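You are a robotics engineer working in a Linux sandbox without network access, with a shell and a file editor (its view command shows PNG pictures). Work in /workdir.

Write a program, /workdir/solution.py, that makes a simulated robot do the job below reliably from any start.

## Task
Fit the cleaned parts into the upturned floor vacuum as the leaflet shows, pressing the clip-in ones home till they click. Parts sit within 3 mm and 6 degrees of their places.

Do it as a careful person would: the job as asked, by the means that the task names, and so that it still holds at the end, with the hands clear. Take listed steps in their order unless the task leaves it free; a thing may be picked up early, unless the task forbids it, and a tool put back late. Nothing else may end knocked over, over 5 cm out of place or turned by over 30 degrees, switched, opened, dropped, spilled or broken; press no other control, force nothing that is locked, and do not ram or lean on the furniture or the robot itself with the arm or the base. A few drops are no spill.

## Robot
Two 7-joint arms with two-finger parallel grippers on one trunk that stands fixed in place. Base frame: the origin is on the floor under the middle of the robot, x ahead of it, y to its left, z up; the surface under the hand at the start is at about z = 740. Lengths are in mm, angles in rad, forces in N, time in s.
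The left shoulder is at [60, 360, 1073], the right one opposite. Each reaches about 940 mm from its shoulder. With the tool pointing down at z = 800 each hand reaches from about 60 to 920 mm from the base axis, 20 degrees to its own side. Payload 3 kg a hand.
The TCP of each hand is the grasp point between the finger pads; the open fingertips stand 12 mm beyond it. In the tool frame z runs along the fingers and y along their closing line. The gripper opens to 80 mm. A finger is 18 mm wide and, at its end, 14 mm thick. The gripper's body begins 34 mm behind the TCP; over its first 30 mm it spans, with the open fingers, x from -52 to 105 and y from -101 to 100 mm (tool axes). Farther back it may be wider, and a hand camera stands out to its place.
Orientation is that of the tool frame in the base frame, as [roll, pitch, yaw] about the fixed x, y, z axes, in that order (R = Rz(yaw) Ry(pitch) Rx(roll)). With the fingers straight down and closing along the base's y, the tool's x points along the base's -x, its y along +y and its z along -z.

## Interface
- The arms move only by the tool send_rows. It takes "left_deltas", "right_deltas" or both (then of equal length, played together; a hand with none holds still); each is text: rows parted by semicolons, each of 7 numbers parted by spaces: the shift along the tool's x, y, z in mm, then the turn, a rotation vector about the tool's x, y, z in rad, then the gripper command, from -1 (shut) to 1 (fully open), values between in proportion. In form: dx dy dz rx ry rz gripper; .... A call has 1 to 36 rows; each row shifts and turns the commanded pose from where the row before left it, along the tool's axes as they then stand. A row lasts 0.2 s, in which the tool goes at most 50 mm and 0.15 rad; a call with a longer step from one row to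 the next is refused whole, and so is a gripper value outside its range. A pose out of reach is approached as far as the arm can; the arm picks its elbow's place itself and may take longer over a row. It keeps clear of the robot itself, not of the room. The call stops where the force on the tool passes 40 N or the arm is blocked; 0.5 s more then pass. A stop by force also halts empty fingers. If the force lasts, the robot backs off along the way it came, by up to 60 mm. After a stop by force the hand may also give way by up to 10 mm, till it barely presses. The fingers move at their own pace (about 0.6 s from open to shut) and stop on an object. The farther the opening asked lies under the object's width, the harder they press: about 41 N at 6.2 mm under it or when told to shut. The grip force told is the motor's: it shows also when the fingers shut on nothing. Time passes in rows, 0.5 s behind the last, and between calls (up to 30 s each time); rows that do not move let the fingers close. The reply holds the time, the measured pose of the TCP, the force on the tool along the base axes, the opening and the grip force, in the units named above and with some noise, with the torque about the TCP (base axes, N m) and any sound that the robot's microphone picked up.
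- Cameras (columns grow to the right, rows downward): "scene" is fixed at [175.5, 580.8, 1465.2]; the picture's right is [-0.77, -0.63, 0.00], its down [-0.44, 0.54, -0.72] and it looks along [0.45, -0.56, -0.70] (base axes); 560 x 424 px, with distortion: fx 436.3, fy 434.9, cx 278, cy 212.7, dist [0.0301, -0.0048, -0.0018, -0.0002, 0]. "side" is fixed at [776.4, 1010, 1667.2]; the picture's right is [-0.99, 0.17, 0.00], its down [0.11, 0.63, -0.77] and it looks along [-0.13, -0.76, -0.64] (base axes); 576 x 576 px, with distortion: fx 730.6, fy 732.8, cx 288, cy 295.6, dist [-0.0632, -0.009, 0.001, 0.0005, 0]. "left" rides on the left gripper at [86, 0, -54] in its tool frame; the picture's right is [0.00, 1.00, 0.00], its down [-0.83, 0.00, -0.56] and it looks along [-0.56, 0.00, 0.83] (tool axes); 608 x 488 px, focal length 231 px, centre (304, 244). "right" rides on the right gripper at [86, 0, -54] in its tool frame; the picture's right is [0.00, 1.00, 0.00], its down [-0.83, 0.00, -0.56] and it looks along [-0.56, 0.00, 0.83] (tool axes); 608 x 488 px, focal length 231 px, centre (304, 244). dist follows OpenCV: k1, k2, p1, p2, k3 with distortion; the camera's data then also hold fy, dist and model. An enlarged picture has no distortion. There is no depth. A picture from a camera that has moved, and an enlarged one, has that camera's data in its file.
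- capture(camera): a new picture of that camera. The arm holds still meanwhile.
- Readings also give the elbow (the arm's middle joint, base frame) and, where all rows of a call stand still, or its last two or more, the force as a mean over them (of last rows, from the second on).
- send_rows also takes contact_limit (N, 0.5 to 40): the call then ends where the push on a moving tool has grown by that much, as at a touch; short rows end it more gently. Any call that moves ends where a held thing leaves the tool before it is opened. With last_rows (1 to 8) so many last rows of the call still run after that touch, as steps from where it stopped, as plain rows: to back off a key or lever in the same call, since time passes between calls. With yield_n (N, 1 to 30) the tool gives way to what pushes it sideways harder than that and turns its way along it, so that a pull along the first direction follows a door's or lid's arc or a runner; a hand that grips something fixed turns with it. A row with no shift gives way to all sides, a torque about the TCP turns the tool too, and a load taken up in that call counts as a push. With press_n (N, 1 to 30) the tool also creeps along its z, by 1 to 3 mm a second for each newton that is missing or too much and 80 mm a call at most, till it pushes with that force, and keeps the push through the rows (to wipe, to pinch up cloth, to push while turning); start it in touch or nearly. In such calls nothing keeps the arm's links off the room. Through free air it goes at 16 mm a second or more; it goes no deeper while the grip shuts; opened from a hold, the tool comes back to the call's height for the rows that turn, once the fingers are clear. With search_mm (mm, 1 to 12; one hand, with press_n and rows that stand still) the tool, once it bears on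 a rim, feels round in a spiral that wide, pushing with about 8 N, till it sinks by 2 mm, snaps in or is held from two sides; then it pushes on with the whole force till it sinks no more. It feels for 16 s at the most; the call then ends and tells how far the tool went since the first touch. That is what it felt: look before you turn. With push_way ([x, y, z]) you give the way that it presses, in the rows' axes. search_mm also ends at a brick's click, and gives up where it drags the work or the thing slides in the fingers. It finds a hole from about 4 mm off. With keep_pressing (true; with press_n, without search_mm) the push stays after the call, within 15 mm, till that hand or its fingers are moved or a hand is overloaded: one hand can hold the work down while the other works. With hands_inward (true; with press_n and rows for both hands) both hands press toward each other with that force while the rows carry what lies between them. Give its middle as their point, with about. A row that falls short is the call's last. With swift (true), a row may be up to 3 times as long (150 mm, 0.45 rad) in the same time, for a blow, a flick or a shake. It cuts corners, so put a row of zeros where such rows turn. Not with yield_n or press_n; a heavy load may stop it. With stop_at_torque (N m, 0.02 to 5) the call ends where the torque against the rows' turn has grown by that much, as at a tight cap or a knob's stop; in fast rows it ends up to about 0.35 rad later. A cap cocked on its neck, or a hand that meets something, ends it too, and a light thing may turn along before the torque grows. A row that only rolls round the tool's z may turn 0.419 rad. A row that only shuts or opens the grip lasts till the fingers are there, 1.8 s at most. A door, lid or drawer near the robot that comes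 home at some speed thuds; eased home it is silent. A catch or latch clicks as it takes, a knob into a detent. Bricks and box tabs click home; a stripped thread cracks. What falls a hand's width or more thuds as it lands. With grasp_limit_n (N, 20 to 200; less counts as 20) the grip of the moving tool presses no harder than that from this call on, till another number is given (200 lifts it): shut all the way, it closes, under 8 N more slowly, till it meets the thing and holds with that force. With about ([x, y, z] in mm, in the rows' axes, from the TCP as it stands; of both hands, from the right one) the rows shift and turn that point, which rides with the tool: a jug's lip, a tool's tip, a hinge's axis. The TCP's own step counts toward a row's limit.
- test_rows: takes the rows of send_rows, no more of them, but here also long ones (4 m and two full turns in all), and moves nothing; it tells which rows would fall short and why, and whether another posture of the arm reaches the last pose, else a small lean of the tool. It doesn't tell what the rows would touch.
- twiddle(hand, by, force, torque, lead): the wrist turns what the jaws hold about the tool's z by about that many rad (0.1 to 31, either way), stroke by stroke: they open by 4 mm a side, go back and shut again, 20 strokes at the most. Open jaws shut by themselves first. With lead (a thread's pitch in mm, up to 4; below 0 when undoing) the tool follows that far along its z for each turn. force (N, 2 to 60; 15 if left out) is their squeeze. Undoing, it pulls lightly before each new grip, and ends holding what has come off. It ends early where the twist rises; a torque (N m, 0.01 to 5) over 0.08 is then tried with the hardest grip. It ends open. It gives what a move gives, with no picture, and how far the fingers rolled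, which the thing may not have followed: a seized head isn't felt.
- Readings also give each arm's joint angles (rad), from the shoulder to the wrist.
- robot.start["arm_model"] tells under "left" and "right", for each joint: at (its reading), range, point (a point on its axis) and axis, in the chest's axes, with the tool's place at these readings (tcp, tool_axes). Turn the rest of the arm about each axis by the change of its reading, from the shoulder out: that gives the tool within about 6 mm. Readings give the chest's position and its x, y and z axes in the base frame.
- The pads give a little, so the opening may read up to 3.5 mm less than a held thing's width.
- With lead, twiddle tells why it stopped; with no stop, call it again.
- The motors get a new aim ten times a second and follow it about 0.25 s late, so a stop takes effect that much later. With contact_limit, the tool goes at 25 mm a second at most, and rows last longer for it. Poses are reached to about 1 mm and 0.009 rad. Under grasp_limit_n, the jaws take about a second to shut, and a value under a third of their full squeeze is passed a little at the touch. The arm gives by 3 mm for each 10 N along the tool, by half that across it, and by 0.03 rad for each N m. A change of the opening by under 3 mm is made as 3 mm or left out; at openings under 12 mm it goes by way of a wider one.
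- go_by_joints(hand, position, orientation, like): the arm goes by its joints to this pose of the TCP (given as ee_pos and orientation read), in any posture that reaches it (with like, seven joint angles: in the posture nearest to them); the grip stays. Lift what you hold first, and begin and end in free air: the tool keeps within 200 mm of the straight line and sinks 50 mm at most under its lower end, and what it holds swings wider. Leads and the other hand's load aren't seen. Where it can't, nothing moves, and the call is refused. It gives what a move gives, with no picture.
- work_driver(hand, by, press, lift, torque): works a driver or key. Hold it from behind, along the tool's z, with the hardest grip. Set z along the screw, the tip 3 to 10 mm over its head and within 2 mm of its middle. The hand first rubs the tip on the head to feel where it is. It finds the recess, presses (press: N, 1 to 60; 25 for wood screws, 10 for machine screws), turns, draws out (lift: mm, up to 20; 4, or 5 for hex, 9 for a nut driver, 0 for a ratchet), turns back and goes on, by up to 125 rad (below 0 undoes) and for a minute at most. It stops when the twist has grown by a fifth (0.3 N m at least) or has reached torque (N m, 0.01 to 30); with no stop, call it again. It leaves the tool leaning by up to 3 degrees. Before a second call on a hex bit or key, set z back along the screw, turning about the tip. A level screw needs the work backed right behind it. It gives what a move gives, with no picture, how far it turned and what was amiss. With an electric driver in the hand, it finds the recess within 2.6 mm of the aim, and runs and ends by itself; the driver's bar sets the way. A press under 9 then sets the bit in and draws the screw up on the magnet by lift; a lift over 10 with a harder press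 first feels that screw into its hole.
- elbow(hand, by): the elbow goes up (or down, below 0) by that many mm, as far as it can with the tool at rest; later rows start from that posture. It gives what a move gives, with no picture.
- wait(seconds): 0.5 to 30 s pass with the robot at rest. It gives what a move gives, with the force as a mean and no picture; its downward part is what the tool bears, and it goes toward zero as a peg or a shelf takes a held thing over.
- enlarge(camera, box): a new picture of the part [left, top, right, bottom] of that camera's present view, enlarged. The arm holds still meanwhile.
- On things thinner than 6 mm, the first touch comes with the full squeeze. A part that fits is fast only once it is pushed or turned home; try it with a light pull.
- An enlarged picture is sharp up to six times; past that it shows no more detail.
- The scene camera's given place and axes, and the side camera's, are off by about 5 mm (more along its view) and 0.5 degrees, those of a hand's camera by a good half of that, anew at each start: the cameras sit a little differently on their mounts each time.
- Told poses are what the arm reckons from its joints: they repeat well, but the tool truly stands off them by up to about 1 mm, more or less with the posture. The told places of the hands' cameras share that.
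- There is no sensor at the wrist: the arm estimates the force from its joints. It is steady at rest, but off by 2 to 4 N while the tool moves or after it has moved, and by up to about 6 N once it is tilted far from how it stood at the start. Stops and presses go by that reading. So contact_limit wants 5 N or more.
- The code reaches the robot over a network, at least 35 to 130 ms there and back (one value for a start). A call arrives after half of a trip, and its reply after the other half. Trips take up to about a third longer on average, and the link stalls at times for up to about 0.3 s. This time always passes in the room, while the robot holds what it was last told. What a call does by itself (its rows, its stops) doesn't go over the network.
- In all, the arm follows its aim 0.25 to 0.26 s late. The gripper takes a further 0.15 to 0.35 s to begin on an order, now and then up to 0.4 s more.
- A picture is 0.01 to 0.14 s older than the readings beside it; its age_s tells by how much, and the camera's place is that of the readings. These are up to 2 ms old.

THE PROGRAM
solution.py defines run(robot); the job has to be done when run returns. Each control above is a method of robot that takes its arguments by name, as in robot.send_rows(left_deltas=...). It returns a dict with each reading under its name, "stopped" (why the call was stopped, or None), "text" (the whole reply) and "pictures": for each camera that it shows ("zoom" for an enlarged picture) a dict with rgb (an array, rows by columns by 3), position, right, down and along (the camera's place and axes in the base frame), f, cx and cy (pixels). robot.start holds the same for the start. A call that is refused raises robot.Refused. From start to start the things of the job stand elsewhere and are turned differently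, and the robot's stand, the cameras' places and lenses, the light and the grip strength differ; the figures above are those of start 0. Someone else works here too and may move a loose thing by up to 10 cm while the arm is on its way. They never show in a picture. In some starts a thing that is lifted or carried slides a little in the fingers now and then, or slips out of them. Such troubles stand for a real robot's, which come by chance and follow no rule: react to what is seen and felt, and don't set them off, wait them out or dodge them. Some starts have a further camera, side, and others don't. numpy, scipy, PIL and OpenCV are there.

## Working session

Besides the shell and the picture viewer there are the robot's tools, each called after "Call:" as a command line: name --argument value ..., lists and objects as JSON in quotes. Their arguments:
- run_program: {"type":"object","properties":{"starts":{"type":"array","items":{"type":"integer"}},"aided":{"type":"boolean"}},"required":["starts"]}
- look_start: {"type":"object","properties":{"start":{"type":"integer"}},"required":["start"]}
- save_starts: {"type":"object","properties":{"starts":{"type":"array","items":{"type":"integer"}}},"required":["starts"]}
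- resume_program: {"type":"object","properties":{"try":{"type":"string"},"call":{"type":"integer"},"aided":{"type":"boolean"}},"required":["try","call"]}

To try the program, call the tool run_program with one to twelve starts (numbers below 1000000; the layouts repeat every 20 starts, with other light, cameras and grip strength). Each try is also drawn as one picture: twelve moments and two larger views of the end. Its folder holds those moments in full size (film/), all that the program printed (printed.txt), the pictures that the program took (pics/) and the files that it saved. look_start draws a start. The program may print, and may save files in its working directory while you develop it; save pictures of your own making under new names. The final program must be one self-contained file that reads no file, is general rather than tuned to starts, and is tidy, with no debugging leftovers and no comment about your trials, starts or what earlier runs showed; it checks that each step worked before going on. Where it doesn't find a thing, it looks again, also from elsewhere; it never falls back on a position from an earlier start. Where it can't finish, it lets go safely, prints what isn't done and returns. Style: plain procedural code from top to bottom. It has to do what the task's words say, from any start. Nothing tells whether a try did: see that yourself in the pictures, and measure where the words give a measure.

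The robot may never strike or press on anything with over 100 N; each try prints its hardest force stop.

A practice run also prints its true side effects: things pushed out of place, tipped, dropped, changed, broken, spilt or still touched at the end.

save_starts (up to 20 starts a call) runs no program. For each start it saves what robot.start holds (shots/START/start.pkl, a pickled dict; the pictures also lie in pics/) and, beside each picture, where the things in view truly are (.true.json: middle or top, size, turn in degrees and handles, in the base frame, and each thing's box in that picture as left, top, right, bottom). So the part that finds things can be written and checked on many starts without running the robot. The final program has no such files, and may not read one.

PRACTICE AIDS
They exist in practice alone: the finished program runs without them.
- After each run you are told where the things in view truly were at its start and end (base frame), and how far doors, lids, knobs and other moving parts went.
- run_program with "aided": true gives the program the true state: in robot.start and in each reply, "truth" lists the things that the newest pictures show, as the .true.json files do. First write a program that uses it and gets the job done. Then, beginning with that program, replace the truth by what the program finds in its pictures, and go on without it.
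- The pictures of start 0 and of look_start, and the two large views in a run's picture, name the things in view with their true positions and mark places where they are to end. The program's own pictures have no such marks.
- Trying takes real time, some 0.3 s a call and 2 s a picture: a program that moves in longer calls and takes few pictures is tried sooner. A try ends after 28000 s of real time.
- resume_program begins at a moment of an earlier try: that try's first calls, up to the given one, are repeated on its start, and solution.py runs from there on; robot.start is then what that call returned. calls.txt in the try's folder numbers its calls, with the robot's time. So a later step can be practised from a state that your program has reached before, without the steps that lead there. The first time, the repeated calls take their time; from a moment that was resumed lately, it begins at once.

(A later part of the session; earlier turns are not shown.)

```bash
cd /workdir && cat src/a_head.py src/b_vision.py
```

```text
"""Fits the loose parts into the upturned floor vacuum in the order of its leaflet.

Lengths are in mm and angles in degrees. Poses are 4 x 4 matrices. A part's own frame has its
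origin under its middle and lies parallel to the chassis' frame once the part is fitted.
"""
import cv2
import numpy as np
from scipy.ndimage import gaussian_filter1d
from scipy.spatial import ConvexHull
from scipy.spatial.transform import Rotation


# ---------------------------------------------------------------- poses and shapes

def shift(x=0.0, y=0.0, z=0.0):
    pose = np.eye(4)
    pose[:3, 3] = x, y, z
    return pose


def turn(axis, degrees):
    i, j = {"x": (1, 2), "y": (2, 0), "z": (0, 1)}[axis]
    pose = np.eye(4)
    pose[i, i] = pose[j, j] = np.cos(np.radians(degrees))
    pose[j, i] = np.sin(np.radians(degrees))
    pose[i, j] = -pose[j, i]
    return pose


def nudge(step):
    """The pose for a shift (mm) and a rotation vector (degrees)."""
    pose = shift(*step[:3])
    pose[:3, :3] = Rotation.from_rotvec(np.radians(step[3:])).as_matrix()
    return pose


def apply(pose, points):
    return np.asarray(points, float) @ pose[:3, :3].T + pose[:3, 3]


def inverse(pose):
    return np.linalg.inv(pose)


def angle_between(a, b):
    return np.degrees(np.arccos(np.clip((np.trace(a[:3, :3].T @ b[:3, :3]) - 1) / 2, -1, 1)))


def block(x, y, length, width, bottom, top, rounding=0.0):
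    """The corners of a box with rounded edges."""
    octant = [[1, 0, 0], [0, 1, 0], [0, 0, 1], [.71, .71, 0], [.71, 0, .71], [0, .71, .71], [.58, .58, .58]]
    half = np.array([length, width, top - bottom]) / 2
    corner = half - rounding + rounding * np.array(octant if rounding else octant[:1])
    signs = [(a, b, c) for a in (-1, 1) for b in (-1, 1) for c in (-1, 1)]
    return np.vstack([corner * s for s in signs]) + [x, y, (bottom + top) / 2]


def lathe(*profile, sides=36):
    """The corners of a body of revolution about z, from (radius, z) pairs."""
    around = np.linspace(0, 2 * np.pi, sides, endpoint=False)
    return np.vstack([np.c_[r * np.cos(around), r * np.sin(around), np.full(sides, z)] for r, z in profile])


def axle(radius, length, height):
    return apply(shift(z=height) @ turn("y", 90), lathe((radius, -length / 2), (radius, length / 2)))


def roller_shape(colour, *fins):
    return [("black", block(x, 0, 7, 28, 0, 28, 2)) for x in (-69.5, 69.5)] + [*fins, (colour, axle(10.5, 132, 14))]


def brush_shape():
    tuft = np.array([(r, s * w, z) for r, w in ((22, 1.6), (40, 4)) for s in (-1, 1) for z in (9.3, 10.7)])
    pieces = [("yellow", lathe((12, 0), (12, 13.5), (9, 16)))]
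    for arm in (turn("z", a) for a in (0, 120, 240)):
        pieces += [("yellow", apply(arm, block(16.5, 0, 11, 4, 8.5, 11.5))), ("black", apply(arm, tuft))]
    return pieces


SHAPES = {
    "battery": [("blue", block(0, 0, 72, 30, 0, 21, 1.6))],
    "cover": [("black", block(0, 0, 86, 50, 0, 4, 1)), ("black", block(0, 0, 36, 12, 2, 14, 2))],
    "rubber roller": roller_shape("green", ("green", block(0, 0, 126, 20, 4, 24, 1))),
    "bristle roller": roller_shape("red", *[("black", block(0, y, 124, 4, 3.5, 24.4, 1)) for y in (-8.5, 8.5)]),
    "guard": [("orange", block(0, y, 166, 10, 0, 12, 1.5)) for y in (-36, 36)]
    + [("orange", block(x, 0, 18, 66, 4.5, 12, 1.5)) for x in (-74, 74)]
    + [("orange", block(x, 0, 2.2, 66, 9, 11.2, 0.6)) for x in (-28, 28)],
    "cup": [("teal", block(0, 0, 118, 50, 0, 44, 0.8))],
    "filter": [("white", block(0, 0, 39, 42, 0, 35, 2))],
    "lid": [("teal", block(0, 0, 118, 50, 4.6, 12.8, 1.6)), ("teal", block(0, 0, 111, 43, 0, 5))],
    "wheel": [("black", block(0, 0, 30, 76, 0, 34, 2)), ("black", axle(28.6, 15, 32)),
              ("white", axle(17, 17, 32))],
    "brush": brush_shape(),
    "caster": [("white", lathe((11, 13), (12, 14), (12, 25), (11, 26))), ("steel", lathe((4, 0), (5, 1), (5, 13))),
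               ("black", lathe((8.9, 26), (7.8, 30.3), (4.5, 33.7), (0.1, 34.9)))],
}

CHASSIS_RADIUS, DECK_HEIGHT = 135, 58
# The hollows in the deck: middle, length, width, and the heights of rim and floor.
POCKETS = [(-104, 8, 31.4, 77.4, 0, -34), (104, 8, 31.4, 77.4, 0, -34), (0, 85, 119.8, 51.8, 0, -35.5),
           (0, 8, 167.7, 83.7, 0, -3), (0, 8, 148, 62, -3, -27), (0, -64, 87.7, 51.7, 0, -3), (0, -64, 73.8, 31.9, -3, -24.5)]

# The leaflet's order: the part, where it sits in the chassis or the cup, and how many turns of it look alike.
STEPS = [("battery", "chassis", (0, -64, -24.5), 2),
         ("cover", "chassis", (0, -64, -3), 2),
         ("rubber roller", "chassis", (0, 24.6, -27), 2),
         ("bristle roller", "chassis", (0, -8.6, -27), 2),
         ("guard", "chassis", (0, 8, -3), 2),
         ("cup", "chassis", (0, 85, -35.5), 1),
         ("filter", "cup", (35.8, 0, 2.4), 2),
         ("lid", "cup", (0, 0, 39.2), 1),
         ("wheel", "chassis", (-104, 8, -34), 2),
         ("wheel", "chassis", (104, 8, -34), 2),
         ("caster", "chassis", (0, -113, -13), 24),
         ("brush", "chassis", (-82, -78, 0), 3),
         ("brush", "chassis", (82, -78, 0), 3)]

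HANDS = ("left", "right")
DOWN = turn("y", 180)
S = {}


# ---------------------------------------------------------------- pictures

HUES = {"blue": (138, 20, 0.5), "teal": (179, 16, 0.25), "green": (214, 17, 0.5), "yellow": (279, 22, 0.5),
        "orange": (326, 18, 0.45), "red": (357, 15, 0.45)}
MAT_CHROMA = np.array([-0.24, 0.20])


def ramp(value, low, high):
    return np.clip((value - low) / (high - low), 0, 1)


def log_colour(rgb):
    """Chroma (log red/green, log blue/green) and log brightness."""
    log = np.log(cv2.GaussianBlur(rgb, (0, 0), 0.8) + 4)
    return log[..., [0, 2]] - log[..., 1:2], log.mean(axis=2)


def colour_maps(chroma, light):
    """How surely each pixel has each colour; light is the log brightness over the mat's."""
    strength = np.linalg.norm(chroma, axis=2)
    hue = np.degrees(np.arctan2(chroma[..., 1], chroma[..., 0]))
    maps = {name: ramp(strength, least - 0.1, least + 0.1) * ramp(abs((hue - mid + 180) % 360 - 180), span + 5, span - 5)
            for name, (mid, span, least) in HUES.items()}
    plain = ramp(strength, 0.22, 0.12)
    maps["black"] = np.maximum(plain * ramp(light, 0.05, -0.3), ramp(strength, 0.5, 0.3) * ramp(light, -1.2, -1.7))
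    maps["white"] = plain * ramp(light, -0.5, 0.1) * ramp(chroma[..., 1], -0.125, -0.055)
    maps["steel"] = plain
    maps["mat"] = ramp(np.linalg.norm(chroma - MAT_CHROMA, axis=2), 0.18, 0.1)
    return {name: image.astype(np.float32) for name, image in maps.items()}


def make_view(picture, hand, tool, gap):
    """A picture with its colours sorted out; the mat in it sets the white balance and the brightness."""
    rgb = picture["rgb"].astype(np.float32)
    chroma, light = log_colour(rgb)
    cast, level = S["balance"].get(hand, (np.zeros(2), 4.45))
    mat = np.linalg.norm(chroma - cast - MAT_CHROMA, axis=2) < 0.12
    if mat.mean() > 0.08:
        if hand not in S["balance"]:
            cast = np.median(chroma[mat], axis=0) - MAT_CHROMA
        level = np.percentile(light[mat], 60)
        S["balance"][hand] = cast, level
    told = shift(*picture["position"])
    told[:3, :3] = Rotation.from_matrix(np.c_[picture["right"], picture["down"], picture["along"]]).as_matrix()
    view = {"rgb": rgb, "chroma": chroma - cast, "light": light - level, "colours": colour_maps(chroma - cast, light - level),
            "hand": hand, "tool": tool, "told": told, "f": picture["f"], "centre": np.array([picture["cx"], picture["cy"]]) - 0.5}
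    view["open"] = cv2.erode(1 - silhouette(view, hand_pieces(tool, gap)), np.ones((7, 7)), borderValue=0)
    return view


def camera_of(view):
    return S["offset"][view["hand"]] @ view["told"] @ S["mount"][view["hand"]]


def project(view, points, camera=None):
    seen = apply(inverse(camera_of(view) if camera is None else camera), points)
    return seen[..., :2] / np.maximum(seen[..., 2:], 5) * view["f"] + view["centre"]


def pixels_per_mm(view, point):
    return view["f"] / max(apply(inverse(camera_of(view)), point)[2], 20)


def sample(image, pixels, outside=0):
    pixels = pixels.astype(np.float32)
    return cv2.remap(image, pixels[..., 0], pixels[..., 1], cv2.INTER_LINEAR, borderValue=outside)


def fill(image, pixels, value):
    hull = cv2.convexHull(np.round(np.clip(pixels, -5000, 5000) * 8).astype(np.int32))
    cv2.fillConvexPoly(image, hull, value, shift=3)


def silhouette(view, pieces):
    mask = np.zeros(view["rgb"].shape[:2], np.uint8)
    for piece in pieces:
        fill(mask, project(view, piece), 1)
    return mask


def hand_pieces(tool, gap):
    pieces = [block(0, 0, 46, 210, -100, -33)]
    for side in (-1, 1):
        pieces += [block(0, side * (gap / 2 + 7), 20, 15, -11, 12),
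                   np.vstack([block(0, side * (gap / 2 + 9), 21, 14, -11, -10),
                              block(0, side * (gap / 2 + 17), 24, 21, -38, -25)])]
    return [apply(tool, piece) for piece in pieces]


def open_pixels(view, hiding=()):
    """1 where neither the hand itself nor one of the given convex pieces covers the picture."""
    return view["open"] & cv2.erode(1 - silhouette(view, hiding), np.ones((5, 5))) if len(hiding) else view["open"]


def under_deck(view, points):
    """Whether the chassis' deck hides each point from the camera."""
    eye, points = (apply(inverse(S["chassis"]), p) for p in (camera_of(view)[:3, 3], points))
    x, y, _ = np.moveaxis(eye + (points - eye) * (eye[2] + 2) / np.maximum(eye[2] - points[..., 2:], 1), -1, 0)
    hidden = (points[..., 2] < -3) & (np.hypot(x, y) < CHASSIS_RADIUS)
    for middle_x, middle_y, length, width, _, floor in POCKETS:
        hidden &= (abs(x - middle_x) > length / 2) | (abs(y - middle_y) > width / 2) | (floor > -10)
    return hidden


def pieces_at(kind, pose):
    return [apply(pose, corners) for _, corners in SHAPES[kind]]


# ---------------------------------------------------------------- fitting outlines to edges

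def part_outline(view, kind, pose):
    """Points on a part's silhouette (in its own frame), their outward normals in the picture and their colours."""
    shape = SHAPES[kind]
    drawn = [project(view, corners).astype(np.float32) for corners in pieces_at(kind, pose)]
    spacing = max(3.0, 1.2 * pixels_per_mm(view, pose[:3, 3]))
    points, normals, colours = [], [], []
    for index, ((colour, corners), pixels) in enumerate(zip(shape, drawn)):
        a = cv2.convexHull(pixels, returnPoints=False)[:, 0]
        b = np.roll(a, -1)
        lengths = np.linalg.norm(pixels[b] - pixels[a], axis=1) + 1e-6
        ends = np.cumsum(lengths)
        run = np.arange(spacing / 2, ends[-1], max(spacing, ends[-1] / 400))
        i = np.searchsorted(ends, run)
        rest = ((ends[i] - run) / lengths[i])[:, None]
        way = (pixels[b[i]] - pixels[a[i]]) / lengths[i, None]
        normal = np.c_[way[:, 1], -way[:, 0]]
        normal *= np.sign(np.sum((pixels[a[i]] - pixels.mean(axis=0)) * normal, axis=1))[:, None]
        spot = corners[a[i]] * rest + corners[b[i]] * (1 - rest)
        free = np.ones(view["rgb"].shape[:2], np.uint8)
        for other in drawn[:index] + drawn[index + 1:]:
            fill(free, other, 0)
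        at = project(view, apply(pose, spot))
        if len(at):
            keep = (sample(free, np.stack([at, at + 3 * normal])).min(axis=0) > 0) & ~under_deck(view, apply(pose, spot))
            points += list(spot[keep])
            normals += list(normal[keep])
            colours += [colour] * int(np.sum(keep))
    return np.reshape(points, (-1, 3)), np.reshape(normals, (-1, 2)), np.array(colours)


def chassis_edges():
    """Points on the deck's rim and on its pockets' edges, with the way off the deck at each."""
    around = np.radians(np.arange(0, 360, 2.5))
    radial = np.c_[np.cos(around), np.sin(around), 0 * around]
    points, ways = [radial * CHASSIS_RADIUS, radial[::9] * 5.6 + [0, -113, 0]], [radial, -radial[::9]]
    for x, y, length, width, z, _ in POCKETS:
        for side in (-1, 1):
            for across, reach, span in (([1, 0, 0], length, width), ([0, 1, 0], width, length)):
                along = np.outer(np.arange(3 - span / 2, span / 2 - 2, 4), [across[1], across[0], 0])
                points.append([x, y, z] + side * reach / 2 * np.array(across) + along)
                ways.append(np.tile(-side * np.array(across), (len(along), 1)))
    points, ways = np.vstack(points), np.vstack(ways)
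    notch = (abs(points[:, 0]) < 17) & (abs(abs(points[:, 1] + 64) - 16) < 1)
    return points[~notch], ways[~notch]


def chassis_outline(view, pose):
    points, ways = chassis_edges()
    at = project(view, apply(pose, points))
    along = project(view, apply(pose, points + 0.1 * np.cross(ways, [0, 0, 1]))) - at
    normals = np.c_[along[:, 1], -along[:, 0]] / (np.linalg.norm(along, axis=1)[:, None] + 1e-9)
    normals *= np.sign(np.sum((project(view, apply(pose, points + 0.1 * ways)) - at) * normals, axis=1))[:, None]
    return points, normals, np.full(len(points), "deck")


def find_edges(view, pixels, normals, colours, reach, band):
    """Along each normal, the offset (px) of the edge where the point's colour ends, and how clear it is."""
    steps = np.arange(-reach - band - 2, reach + band + 2.1, 0.5)
    line = pixels[:, None] + steps[:, None] * normals[:, None]
    sideways = np.c_[-normals[:, 1], normals[:, 0]][:, None]
    profile = sum(sample(view["rgb"], line + k * sideways) for k in (-1.5, 0, 1.5)) / 3
    slope = 2 * gaussian_filter1d(profile, 1.6, axis=1, order=1) / np.sqrt(profile.mean(axis=2, keepdims=True) + 20)
    if colours[0] == "deck":
        steep, fits = -slope.mean(axis=2), 1.0
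    else:
        member = np.zeros(line.shape[:2], np.float32)
        for colour in set(colours):
            member[colours == colour] = sample(view["colours"][colour], line[colours == colour])
        member = gaussian_filter1d(member, band, axis=1)
        fits = np.clip(np.roll(member, int(2 * band), axis=1) - np.roll(member, -int(2 * band), axis=1), 0, 1)
        fits += np.where(np.isin(colours, ("white", "steel")), 0.4, 0.15)[:, None]
        steep = np.linalg.norm(slope, axis=2) / np.sqrt(3)
    peak = (steep >= np.roll(steep, 1, axis=1)) & (steep > np.roll(steep, -1, axis=1)) & (abs(steps) <= reach)
    clear = peak * np.clip(steep, 0, None) / (abs(steep) + 0.6) * fits
    rows = np.arange(len(pixels))
    best = np.clip(np.argmax(clear * np.exp(-(steps / reach) ** 2), axis=1), 1, len(steps) - 2)
    before, top, after = (steep[rows, best + k] for k in (-1, 0, 1))
    between = np.clip((before - after) / np.minimum(before - 2 * top + after, -1e-6), -1, 1) / 4
    return steps[best] + between, clear[rows, best]


def fit_outline(views, kind, place, slack, reaches, hiding=()):
    """Finds the numbers q for which a thing's outline best lies on the edges in the views.

    place(q, view) gives the thing's pose and the camera's; slack says how far each number may stray from 0.
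    Returns q, the share of the outline that has found an edge, and that share in the direction of q where it is least."""
    slack = np.r_[slack, 0.3]  # the last number lets the outline grow or shrink a little
    q = np.zeros(len(slack))
    masks = [open_pixels(view, hiding) for view in views]
    for reach in reaches:
        marks = []
        for view, mask in zip(views, masks):
            pose, camera = place(q[:-1], view)
            points, normals, colours = chassis_outline(view, pose) if kind == "chassis" else part_outline(view, kind, pose)
            if len(points) < 12:
                continue
            pixels = project(view, apply(pose, points), camera)
            seen = sample(mask, pixels[None])[0] > 0
            if seen.sum() < 12:
                continue
            scale = pixels_per_mm(view, apply(pose, points[seen]).mean(axis=0))
            offsets, clear = find_edges(view, pixels[seen], normals[seen], colours[seen],
                                        max(2.0, reach * scale), max(1.5, 0.6 * scale))
            marks.append((view, points[seen], normals[seen], pixels[seen] + offsets[:, None] * normals[seen], scale, clear))
        if not marks:
            return q[:-1], 0.0, 0.0

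        def misses(numbers):
            rows = []
            for view, points, normals, edge, scale, _ in marks:
                pose, camera = place(numbers[:-1], view)
                rows.append(np.sum((project(view, apply(pose, points), camera) - edge) * normals, axis=1) / scale)
            return np.concatenate(rows) + numbers[-1]

        clear = np.concatenate([mark[5] for mark in marks])
        grain = np.concatenate([np.full(len(mark[5]), 1 / mark[4]) for mark in marks])
        spread = np.maximum(reach / 4, 0.35 * grain)
        for _ in range(4):
            miss = misses(q)
            jacobian = np.stack([(misses(q + 0.01 * unit) - miss) / 0.01 for unit in np.eye(len(q))], axis=1)
            weight = clear / (1 + (miss / spread) ** 2) / (spread + 0.3) ** 2 / 4
            normal = jacobian.T @ (weight[:, None] * jacobian) + np.diag(slack ** -2)
            q = q - np.linalg.solve(normal, jacobian.T @ (weight * miss) + q / slack ** 2)
    found = (abs(misses(q)) < 0.5 + 0.6 * grain) & (clear > 0.15)
    got, wanted = (rows.T @ rows + np.diag(4 * slack ** -2) for rows in (jacobian[found], jacobian))
    S['grown'] = q[-1]  #DEV
    return q[:-1], float(found.mean()), float(np.linalg.eigvals(np.linalg.solve(wanted, got)).real.min())


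def fit_pose(views, kind, pose, slack, reaches, hiding=()):
    """Refines a pose; slack is for shifts along and turns about the base's axes through the thing's middle."""
    middle = pose[:3, 3] if kind == "chassis" else np.vstack(pieces_at(kind, pose)).mean(axis=0)

    def moved(q):
        return shift(*middle) @ nudge(q) @ shift(*-middle) @ pose

    q, *supports = fit_outline(views, kind, lambda q, view: (moved(q), camera_of(view)), slack, reaches, hiding)
    return moved(q), *supports
```

```bash
cd /workdir && cat src/c_find.py src/d_move.py
```

```text
# ---------------------------------------------------------------- finding things in a plan of the table

CELL, MAP_CORNER, MAP_CELLS = 2.0, np.array([100.0, -760.0]), (530, 760)
PLAN = np.stack(np.indices(MAP_CELLS), axis=-1) * CELL + MAP_CORNER
LEAFLET_DEPTH, LEAFLET_HEIGHT = 193, 265


def cells_of(points):
    return (points[..., :2] - MAP_CORNER) / CELL


def disc(radius):
    return cv2.getStructuringElement(cv2.MORPH_ELLIPSE, (2 * int(round(radius / CELL)) + 1,) * 2)


def lay_flat(view, image, z):
    """An image of the view as it falls on the level z of the plan."""
    lens = np.array([[view["f"], 0, view["centre"][0]], [0, view["f"], view["centre"][1]], [0, 0, 1]])
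    level = np.array([[0, CELL, MAP_CORNER[0]], [CELL, 0, MAP_CORNER[1]], [0, 0, z], [0, 0, 1]])
    return cv2.warpPerspective(image, lens @ inverse(camera_of(view))[:3] @ level, MAP_CELLS[::-1],
                               flags=cv2.INTER_LINEAR | cv2.WARP_INVERSE_MAP)


def plan_of(views, images, z, hiding=()):
    """The mean of the views' images on the level z; steep views count most."""
    total, weights = np.zeros((2, *MAP_CELLS), np.float32)
    for view, image in zip(views, images):
        eye = camera_of(view)[:3, 3]
        slant = np.hypot(PLAN[:, :1, 0] - eye[0], PLAN[:1, :, 1] - eye[1]) / max(eye[2] - z, 1)
        weight = lay_flat(view, open_pixels(view, hiding).astype(np.float32), z) * ramp(slant, 1.6, 0.3).astype(np.float32) ** 2
        total += weight * lay_flat(view, image, z)
        weights += weight
    return total / (weights + 0.01)


def colour_plan(views, colour, z, hiding=()):
    return plan_of(views, [view["colours"][colour] for view in views], z, hiding)


def largest_patch(mask):
    _, labels, stats, _ = cv2.connectedComponentsWithStats(mask.astype(np.uint8))
    return labels == 1 + np.argmax(stats[1:, cv2.CC_STAT_AREA]) if len(stats) > 1 else labels > 0


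def find_mat(views):
    seen = cv2.morphologyEx((colour_plan(views, "mat", S["table"]) > 0.5).astype(np.uint8), cv2.MORPH_OPEN, disc(8))
    seen = seen & largest_patch(cv2.dilate(seen, disc(50)))
    mat = np.zeros(MAP_CELLS, np.uint8)
    if seen.any():
        fill(mat, np.argwhere(seen)[:, ::-1], 1)
    return mat


def facing(views, point, count, hiding=()):
    """The views that show a point best."""
    rated = []
    for view in views:
        camera = camera_of(view)
        if sample(open_pixels(view, hiding), project(view, [[point]]))[0, 0]:
            rated.append((np.linalg.norm((point - camera[:3, 3]) * [2, 2, 1]), view))
    return [view for _, view in sorted(rated, key=lambda entry: entry[0])[:count]]


def find_chassis(views):
    """The chassis' pose from its round grey deck and the pattern of its pockets, or None."""
    z = S["table"] + DECK_HEIGHT
    radius = np.hypot(*(np.indices((161, 161)) - 80)) * CELL
    inside, outside = abs(radius - CHASSIS_RADIUS + 10) < 7, abs(radius - CHASSIS_RADIUS - 12) < 7
    score = cv2.filter2D(colour_plan(views, "white", z), -1, inside / inside.sum() - outside / outside.sum()) * S["mat"]
    centre = shift(*PLAN.reshape(-1, 2)[np.argmax(score)], z)
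    light = plan_of(views, [view["light"] for view in views], z)
    points, ways = chassis_edges()

    def contrast(pose):
        deck, off = (sample(light, cells_of(apply(pose, points + side * ways))[None, :, ::-1]) for side in (-3, 3))
        return -np.mean(np.clip(deck - off, -0.3, 0.3))

    views = facing(views, centre[:3, 3], 5)
    guesses = sorted((centre @ turn("z", yaw) for yaw in range(0, 360, 2)), key=contrast)
    other = next(pose for pose in guesses if angle_between(pose, guesses[0]) > 20)
    fits = [fit_pose(views, "chassis", pose, [6, 6, 6, .01, .01, 4], (7, 5, 3)) for pose in (guesses[0], other)]
    note("chassis found", score.max(), [(round(contrast(p), 3), round(s, 2)) for p, s, _ in fits])  #DEV
    pose, support, _ = max(fits, key=lambda fit: fit[1])
    return pose if score.max() > 0.4 and support > 0.45 else None


def top_view(kind, pose):
    """A part seen from above: for each of its colours a template of the cells in that colour, and its usual height."""
    colours = sorted({colour for colour, _ in SHAPES[kind]} - {"steel"})
    pieces = sorted(zip(pieces_at(kind, pose), SHAPES[kind]), key=lambda entry: entry[0][:, 2].max())
    half = int(max(np.linalg.norm(corners[:, :2], axis=1).max() for corners, _ in pieces) / CELL) + 8
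    labels, heights = np.zeros((2, 8 * half + 4, 8 * half + 4), np.float32)
    for corners, (colour, _) in pieces:
        pixels = corners[:, 1::-1] / CELL * 4 + 4 * half + 1.5
        fill(labels, pixels, colours.index(colour) + 1 if colour in colours else -1)
        fill(heights, pixels, float(corners[:, 2].max()))
    whole, *shares = (cv2.resize(mask.astype(np.float32), (2 * half + 1,) * 2, interpolation=cv2.INTER_AREA)
                      for mask in [labels != 0] + [labels == index + 1 for index in range(len(colours))])
    ring = cv2.dilate(whole, disc(12)) - cv2.dilate(whole, disc(2))
    weights = np.sqrt([share.sum() for share in shares])
    return ({colour: (share / share.sum() - ring / ring.sum()) * weight / weights.sum()
             for colour, share, weight in zip(colours, shares, weights) if weight > 1}, np.median(heights[labels != 0]))


def guesses_for(views, kind, rest, floor, region, hiding):
    """The poses in a region of the plan at which a part, resting so on the level `floor`, matches the colours best."""
    templates, height = top_view(kind, rest)
    rows, columns = (slice(max(cells.min() - 50, 0), cells.max() + 50) for cells in np.nonzero(region))
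    plans = {colour: colour_plan(views, colour, floor + height - 2, hiding)[rows, columns] for colour in templates}
    yaws = np.arange(0, 360, 10)
    scores = np.array([sum(cv2.filter2D(plans[colour], -1, template, borderType=cv2.BORDER_CONSTANT)
                           for colour, template in top_view(kind, turn("z", yaw) @ rest)[0].items() if colour in plans)
                       for yaw in yaws])
    best, places, poses = scores.max(axis=0) * region[rows, columns], PLAN[rows, columns], []
    while len(poses) < 6 and best.max() > 0.2:
        row, column = np.unravel_index(np.argmax(best), best.shape)
        poses.append(shift(*places[row, column], floor) @ turn("z", yaws[np.argmax(scores[:, row, column])]) @ rest)
        best[np.linalg.norm(places - places[row, column], axis=2) < 40] = 0
    return poses


def own_colours(view, kind):
    return np.max([view["colours"][colour] for colour, _ in SHAPES[kind] if colour != "steel"], axis=0)


def likeness(view, kind, pose, hiding=()):
    """How far a part's colours fill its silhouette and end there: up to 1, or None if it is out of sight."""
    mask, shown = silhouette(view, pieces_at(kind, pose)), open_pixels(view, hiding) > 0
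    if np.sum(shown & (mask > 0)) <= 0.3 * mask.sum() or mask.sum() < 30:
        return None
    distance = cv2.distanceTransform(1 - mask, cv2.DIST_L2, 3) / pixels_per_mm(view, pose[:3, 3])
    ring = shown & (distance > 2.5) & (distance < 9)
    rated = []
    for colour in {colour for colour, _ in SHAPES[kind]} - {"steel"}:
        area = shown & (silhouette(view, [apply(pose, corners) for name, corners in SHAPES[kind] if name == colour]) > 0)
        rated.append(view["colours"][colour][area].mean() if area.any() else 1.0)
    own = own_colours(view, kind)
    return float((own[shown & (mask > 0)].mean() - own[ring].sum() / max(ring.sum(), 1)) * ramp(min(rated), -0.1, 0.1))


def middle_of(kind, pose):
    return apply(pose, [0, 0, max(corners[:, 2].max() for _, corners in SHAPES[kind]) / 2])


def right_way_round(view, kind, pose):
    """Tells the cup's ends apart by its divider, and the filter's sides by its pleats."""
    def light(xs, ys, z):
        grid = np.dstack([*np.meshgrid(xs, ys), np.full((len(ys), len(xs)), z)])
        return sample(view["light"], project(view, apply(pose, grid)))

    def ridge(x):
        profile = np.median(light(x + np.arange(-7, 7.1, 0.5), np.arange(-18, 19, 2), 44), axis=0)
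        return np.max(profile[8:-8] - np.maximum(profile[:-16], profile[16:]))

    if kind == "cup" and ridge(-13.6) > ridge(13.6):
        return pose @ turn("z", 180)
    if kind == "filter":
        top = light(np.arange(-12, 12, 0.5), np.arange(-12, 12, 0.5), 35)
        if np.abs(np.diff(top.mean(axis=1))).mean() > np.abs(np.diff(top.mean(axis=0))).mean():
            return pose @ turn("z", 90)
    return pose


def refined(views, kind, pose, hiding=()):
    """A resting part's pose, made exact on the views, and how sure it is that the part is there."""
    pose = right_way_round(views[0], kind, fit_pose(views, kind, pose, [6, 6, .01, .01, .01, 8], (7, 5, 3), hiding)[0])
    return judged(views, kind, pose, [3, 3, .1, .01, .01, 3], hiding)


def judged(views, kind, pose, slack, hiding=()):
    pose, support, weakest = fit_pose(views, kind, pose, slack, (3, 2, 1.2), hiding)
    rated = [value for value in (likeness(view, kind, pose, hiding) for view in views) if value is not None]
    return pose, np.mean(rated or [0]) * np.sqrt(support * weakest)


def sightings(views, kind, floor, region, hiding):
    """Poses at which the views may show a part of this kind."""
    found = []
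    for rest in resting_poses(kind):
        for pose in guesses_for(views, kind, rest, floor, region, hiding):
            near = facing(views, middle_of(kind, pose), 4, hiding)
            if near:
                pose, sure = refined(near, kind, pose, hiding)
                found.append({"kind": kind, "pose": pose, "sure": sure})
    return found


VOXEL, VOXELS = 3.0, np.array([110, 110, 50])


def colour_solid(views, colour, corner, ground):
    """In a grid above the known things: how well all views agree on a colour there that no known thing explains."""
    grid = corner + VOXEL * np.stack(np.indices(VOXELS), axis=-1).reshape(-1, VOXELS[2], 3)
    known = [apply(pose_of(thing), corners) for thing in S["things"] for name, corners in SHAPES[thing["kind"]] if name == colour]
    logs = []
    for view in views:
        shown = sample(np.where(open_pixels(view, known), view["colours"][colour], np.float32(0.35)), project(view, grid), 0.35)
        logs.append(np.log(0.05 + 0.95 * np.where(under_deck(view, grid), 0.7, shown)))
    solid = np.exp(np.mean(logs, axis=0)) * (grid[..., 2] > sample(ground, cells_of(grid)[..., ::-1]) - 3)
    return np.pad(solid.reshape(VOXELS)[1:-1, 1:-1, 1:-1], 1)


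def same_way_up(kind, pose):
    """Of the poses that look alike, the one that the grasps are made for."""
    if kind in ("wheel", "caster"):
        return min((pose @ turn("z", yaw) for yaw in range(0, 360, 180 if kind == "wheel" else 3)), key=lambda pose: pose[2, 0])
    rolls = range(0, 360, 90) if "roller" in kind else [0]
    return max((pose @ shift(z=14) @ turn("x", roll) @ shift(z=-14) for roll in rolls), key=lambda pose: pose[2, 2])


def tumbled_guesses(views, kind, near, ground):
    """The poses near a point, turned any way, at which a part fills the solids of its colours and nothing more."""
    random, middle = np.random.default_rng(0), middle_of(kind, np.eye(4))
    corner = np.r_[near[:2] - VOXEL * VOXELS[:2] / 2, S["table"] - 6]
    corners = np.vstack(pieces_at(kind, np.eye(4)))
    cloud = random.uniform(corners.min(axis=0) - 10, corners.max(axis=0) + 10, (20000, 3))
    depths = np.array([np.max(cloud @ faces[:, :3].T + faces[:, 3], axis=1)
                       for faces in (ConvexHull(piece).equations for _, piece in SHAPES[kind])])
    names, probes = np.array([colour for colour, _ in SHAPES[kind]]), []
    for colour in sorted(set(names) - {"steel"}):
        depth, solid = depths[names == colour].min(axis=0), colour_solid(views, colour, corner, ground)
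        weight = 1.0 if colour in HUES else 0.2 if colour == "white" else 0.4
        probes += [(solid, cloud[depth < 0.5][:50] - middle, weight),
                   (solid, cloud[(depth < 10) & (depths.min(axis=0) > 4)][:60] - middle, -0.8 * weight)]

    def score(turns, places):
        total = 0.01 * turns[:, 2, 2]
        for solid, points, weight in probes:
            cells = np.round((points @ turns.transpose(0, 2, 1) + places[:, None] - corner) / VOXEL).astype(int)
            total = total + weight * solid[tuple(np.moveaxis(np.clip(cells, 0, VOXELS - 1), -1, 0))].mean(axis=1)
        return total

    odds = max(probes, key=lambda probe: probe[2])[0].ravel() ** 4 + 1e-12
    places = corner + VOXEL * np.c_[np.unravel_index(random.choice(len(odds), 20000, p=odds / odds.sum()), VOXELS)]
    angles = random.uniform(-np.pi, np.pi, (20000, 3)) * np.where(random.random((20000, 1)) < 0.5, [0.1, 0.1, 1], 1)
    turns = Rotation.from_euler("xyz", angles).as_matrix()
    best = np.argsort(-score(turns, places))[:200]
    turns, places = turns[best], places[best]
    for spread in np.geomspace(7, 0.6, 40):
        steps = random.normal(size=(8, 200, 6)) * spread * (np.arange(8) > 0)[:, None, None]
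        turns = Rotation.from_rotvec(steps[..., 3:].reshape(-1, 3) / 35).as_matrix().reshape(8, 200, 3, 3) @ turns
        places = places + steps[..., :3]
        best = score(turns.reshape(-1, 3, 3), places.reshape(-1, 3)).reshape(8, 200).argmax(axis=0), np.arange(200)
        turns, places = turns[best], places[best]
    poses = []
    for index in np.argsort(-score(turns, places)):
        pose = shift(*places[index])
        pose[:3, :3] = turns[index]
        pose = same_way_up(kind, pose @ shift(*-middle))
        if len(poses) < 8 and all(apart(kind, pose, other) > 10 for other in poses):
            poses.append(pose)
    return poses


def apart(kind, a, b):
    """The farthest that any corner of a part lies apart between two poses."""
    return np.linalg.norm(np.vstack(pieces_at(kind, a)) - np.vstack(pieces_at(kind, b)), axis=1).max()


def tumbled_sightings(views, kind, guesses):
    """Poses at which the views may show a part that doesn't rest on the table in its usual way."""
    found = []
    for pose in guesses:
        pose, sure = judged(views, kind, fit_pose(views, kind, pose, [5, 5, 5, 8, 8, 8], (7, 5, 3))[0], [2, 2, 2, 3, 3, 3])
        upright = kind in ("wheel", "caster") or pose[2, 2] > 0
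        found.append({"kind": kind, "pose": right_way_round(views[0], kind, same_way_up(kind, pose)),
                      "sure": sure * (0.85 if upright else 0.7), "astray": True})
    return found


def footprint(pieces, margin=0):
    mask = np.zeros(MAP_CELLS, np.uint8)
    for piece in pieces:
        fill(mask, cells_of(piece)[:, ::-1], 1)
    return cv2.dilate(mask, disc(margin))


def table_pixels(view, tops):
    """1 where the line of sight reaches the mat, a known thing, or a wide smooth stretch of a neighbouring table."""
    chroma = cv2.blur(view["chroma"], (3, 3))
    smooth = np.hypot(*np.gradient(cv2.GaussianBlur(view["light"], (0, 0), 0.6))) < 0.016
    free = cv2.morphologyEx((view["colours"]["mat"] > 0.5).astype(np.uint8), cv2.MORPH_OPEN, np.ones((3, 3)))
    for colour, corners in tops:
        off = np.linalg.norm(chroma - colour, axis=2) / (0.05 + 0.25 * np.linalg.norm(colour))
        top = (smooth | (np.linalg.norm(colour) > 0.2)) & (off < 1) & silhouette(view, [corners])
        _, labels, stats, _ = cv2.connectedComponentsWithStats(cv2.morphologyEx(top, cv2.MORPH_OPEN, disc(8)))
        free |= (labels > 0) & (stats[labels, cv2.CC_STAT_AREA] > 2500)
    for thing in S["things"]:
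        shown = silhouette(view, pieces_at(thing["kind"], pose_of(thing)))
        free |= cv2.dilate(shown if "seat" in thing else shown & (own_colours(view, thing["kind"]) > 0.2), np.ones((5, 5)))
    return (free | silhouette(view, chassis_pieces())) & view["open"]


def add_leaflet(heights):
    """The widest hidden patch of the mat is the leaflet, which leans back from its foot."""
    patch = PLAN[largest_patch(cv2.morphologyEx((heights > 0) & cv2.erode(S["mat"], disc(12)), cv2.MORPH_OPEN, disc(24)))]
    if len(patch) < 2000:
        return
    edge = np.array([(patch[patch[:, 1] == y, 0].min(), y) for y in np.unique(patch[:, 1])])
    ways = [turn("z", yaw)[:2, :2] for yaw in np.arange(-30, 30.1, 0.5)]
    way = min(ways, key=lambda way: np.subtract(*np.percentile(edge @ way[:, 0], [55, 10])))
    depth, across = (edge @ way).T
    foot = np.percentile(depth, 25)
    low, high = np.percentile(across[depth < foot + 20], [0, 100])
    depth, across = np.moveaxis(PLAN @ way, -1, 0)
    behind = (depth > foot - 10) & (across > low - 10) & (across < high + 10)
    heights[behind] = LEAFLET_HEIGHT * ramp(depth[behind], foot - 4, foot - 4 + LEAFLET_DEPTH)
    note("leaflet", foot, low, high, heading(way[:, 0]))  #DEV


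def map_clutter(views):
    """The height of all else on the tables: each column of the plan is solid up to the first free line of sight."""
    (front, right), (back, left) = PLAN[S["mat"] > 0].min(axis=0), PLAN[S["mat"] > 0].max(axis=0)
    chroma = np.dstack([plan_of(views, [view["chroma"][..., k] for view in views], S["table"]) for k in (0, 1)])
    tops = []
    for edge, side in ((right, -1), (left, 1)):
        inward, beyond = PLAN[..., 0] - front, side * (PLAN[..., 1] - edge)
        border = (np.minimum(inward, beyond) > 8) & (np.minimum(inward, beyond) < 22) & (np.maximum(inward, beyond) < 300)
        corners = block((front + back) / 2, edge + side * 200, back - front, 410, S["table"], S["table"])
        tops += [(np.median(chroma[border], axis=0), corners)] if border.any() else []
    clear = [255 * table_pixels(view, tops) for view in views]
    S['clear'] = clear  #DEV
    heights, solid = np.zeros(MAP_CELLS, np.float32), np.ones(MAP_CELLS, bool)
    for level in range(0, 280, 8):
        for view, free in zip(views, clear):
            solid &= lay_flat(view, free, S["table"] + level) < 200
        heights[solid] = level + 8
    heights = cv2.morphologyEx(heights, cv2.MORPH_OPEN, disc(6))
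    heights[PLAN[..., 0] < front + 16] = 0
    add_leaflet(heights)
    heights[PLAN[..., 0] > back] = 700
    return heights


# ---------------------------------------------------------------- the arms

def call(control, **arguments):
    reply = getattr(S["robot"], control)(**arguments)
    if "left_ee_pos" in reply and control != "test_rows":
        S["now"] = reply
        S["snaps"] += any(sound in str(reply.get("heard")) for sound in ("snap", "click"))
    trace(control, arguments, reply)  #DEV
    return reply


def tool_of(hand):
    pose = shift(*S["now"][hand + "_ee_pos"])
    pose[:3, :3] = Rotation.from_euler("xyz", S["now"][hand + "_orientation"]).as_matrix()
    return S["offset"][hand] @ pose


def gap_of(hand):
    return S["now"][hand + "_finger_gap"]


def unit(vector):
    return vector / (np.linalg.norm(vector) + 1e-9)


def heading(vector):
    return np.degrees(np.arctan2(vector[1], vector[0]))


def wrapped(degrees, middle=0.0):
    return (degrees - middle + 180) % 360 - 180 + middle


def raised(pose, height):
    return shift(z=height) @ pose


def posture(hand, pose):
    """Estimates how the arm stands at a tool pose: points on its axis, the tool's unwound yaw, and the strain."""
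    shoulder, axis = S["shoulder"][hand], pose[:3, 2]
    flange = pose[:3, 3] - 207 * axis
    forearm = radial = unit((flange - shoulder) * [1, 1, 0])
    for _ in range(4):
        out = unit(forearm - (forearm @ axis) * axis)
        wrist = flange - 88 * out
        span = np.linalg.norm(wrist - shoulder)
        way = (wrist - shoulder) / span
        slant = np.arccos(np.clip((span ** 2 + 393 ** 2 - 327 ** 2) / (2 * span * 393), -1, 1)) + 0.21
        forearm = np.cos(slant) * way - np.sin(slant) * unit([0, 0, 1] - way[2] * way)
    middle = -45 if hand == "left" else 45
    roll = wrapped(np.degrees(np.arctan2(-pose[:3, 1] @ out, -pose[:3, 0] @ out)), middle)
    bend = np.degrees(np.arccos(np.clip(forearm @ axis, -1, 1))) * np.sign(out @ radial)
    margins = np.array([(712 - span) / 50, (span - 225) / 90, (158 - abs(roll - middle)) / 30, (bend - 12) / 20])
    strain = np.sum(np.clip(1 - margins, 0, None) ** 2) * 3 if margins.min() > 0 else np.inf
    yaw = wrapped(heading(pose[:3, 1]) - 90, heading(out) + roll)
    return np.array([flange, wrist, wrist - 90 * forearm, wrist - 180 * forearm]), yaw, strain


def between(hand, start, goal, step=45.0, sweep=7.5):
    """Poses from start to goal in even steps, turning the way round that the wrist allows."""
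    first, last = posture(hand, start)[1], posture(hand, goal)[1]
    if angle_between(start, goal) < 20:
        last = wrapped(last, first)
    lean = turn("z", -first)[:3, :3] @ start[:3, :3]
    tilt = Rotation.from_matrix(lean.T @ turn("z", -last)[:3, :3] @ goal[:3, :3]).as_rotvec()
    way = goal[:3, 3] - start[:3, 3]
    count = int(max(np.linalg.norm(way) / step, (abs(last - first) + np.degrees(np.linalg.norm(tilt))) / sweep)) + 1
    poses = []
    for share in np.arange(1, count + 1) / count:
        pose = shift(*(start[:3, 3] + share * way)) @ turn("z", first + share * (last - first))
        pose[:3, :3] = pose[:3, :3] @ lean @ Rotation.from_rotvec(share * tilt).as_matrix()
        poses.append(pose)
    return poses


def rows_along(hand, goals, step=45.0, sweep=7.5):
    poses = [tool_of(hand)]
    for goal in goals:
        poses += between(hand, poses[-1], goal, step, sweep)
    moves = [inverse(a) @ b for a, b in zip(poses, poses[1:])]
    return [np.r_[move[:3, 3], Rotation.from_matrix(move[:3, :3]).as_rotvec()] for move in moves]


def deltas(hand, rows):
    grip = S["opening"][hand] / 40 - 1
    return {hand + "_deltas": ";".join(" ".join(f"{value:.5f}" for value in (*row, grip)) for row in rows)}


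def in_reach(hand, goals):
    try:
        reply = call("test_rows", **deltas(hand, rows_along(hand, goals, 400, 50)))
    except S["robot"].Refused:
        return False
    return "fall short" not in reply["text"]


def move(hand, *goals, step=45.0, **options):
    """Goes through the goals in straight lines. Returns why it stopped early, or None."""
    rows = rows_along(hand, goals, step) + [np.zeros(6)]
    for first in range(0, len(rows), 36):
        stopped = call("send_rows", **deltas(hand, rows[first:first + 36]), **options)["stopped"]
        if stopped:
            return stopped
    return None


def set_opening(hand, opening):
    S["opening"][hand] = float(np.clip(opening, 0, 80))
    call("send_rows", **deltas(hand, [np.zeros(6)] * 3))


def look(hand, points=None):
    """A view from the hand's camera, enlarged to the given points where that makes it sharper."""
    tool, box = tool_of(hand), None
    if points is not None:
        pixels = project(S["lens"][hand], points, tool @ S["lens"][hand]["on_tool"] @ S["mount"][hand])
        size = S["lens"][hand]["size"]
        low, high = np.clip(pixels.min(axis=0), 0, size), np.clip(pixels.max(axis=0), 0, size)
        half = size / 2 * np.clip(np.max((high - low + 12) / size), 1 / 6, 1)
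        middle = np.clip((low + high) / 2, half, size - half)
        if half[0] < 0.45 * size[0]:
            box = [int(round(value)) for value in (*(middle - half), *(middle + half))]
    picture = call("enlarge", camera=hand, box=box)["pictures"]["zoom"] if box else call("capture", camera=hand)["pictures"][hand]
    record(picture, hand, tool, gap_of(hand))  #DEV
    return make_view(picture, hand, tool, gap_of(hand))
```

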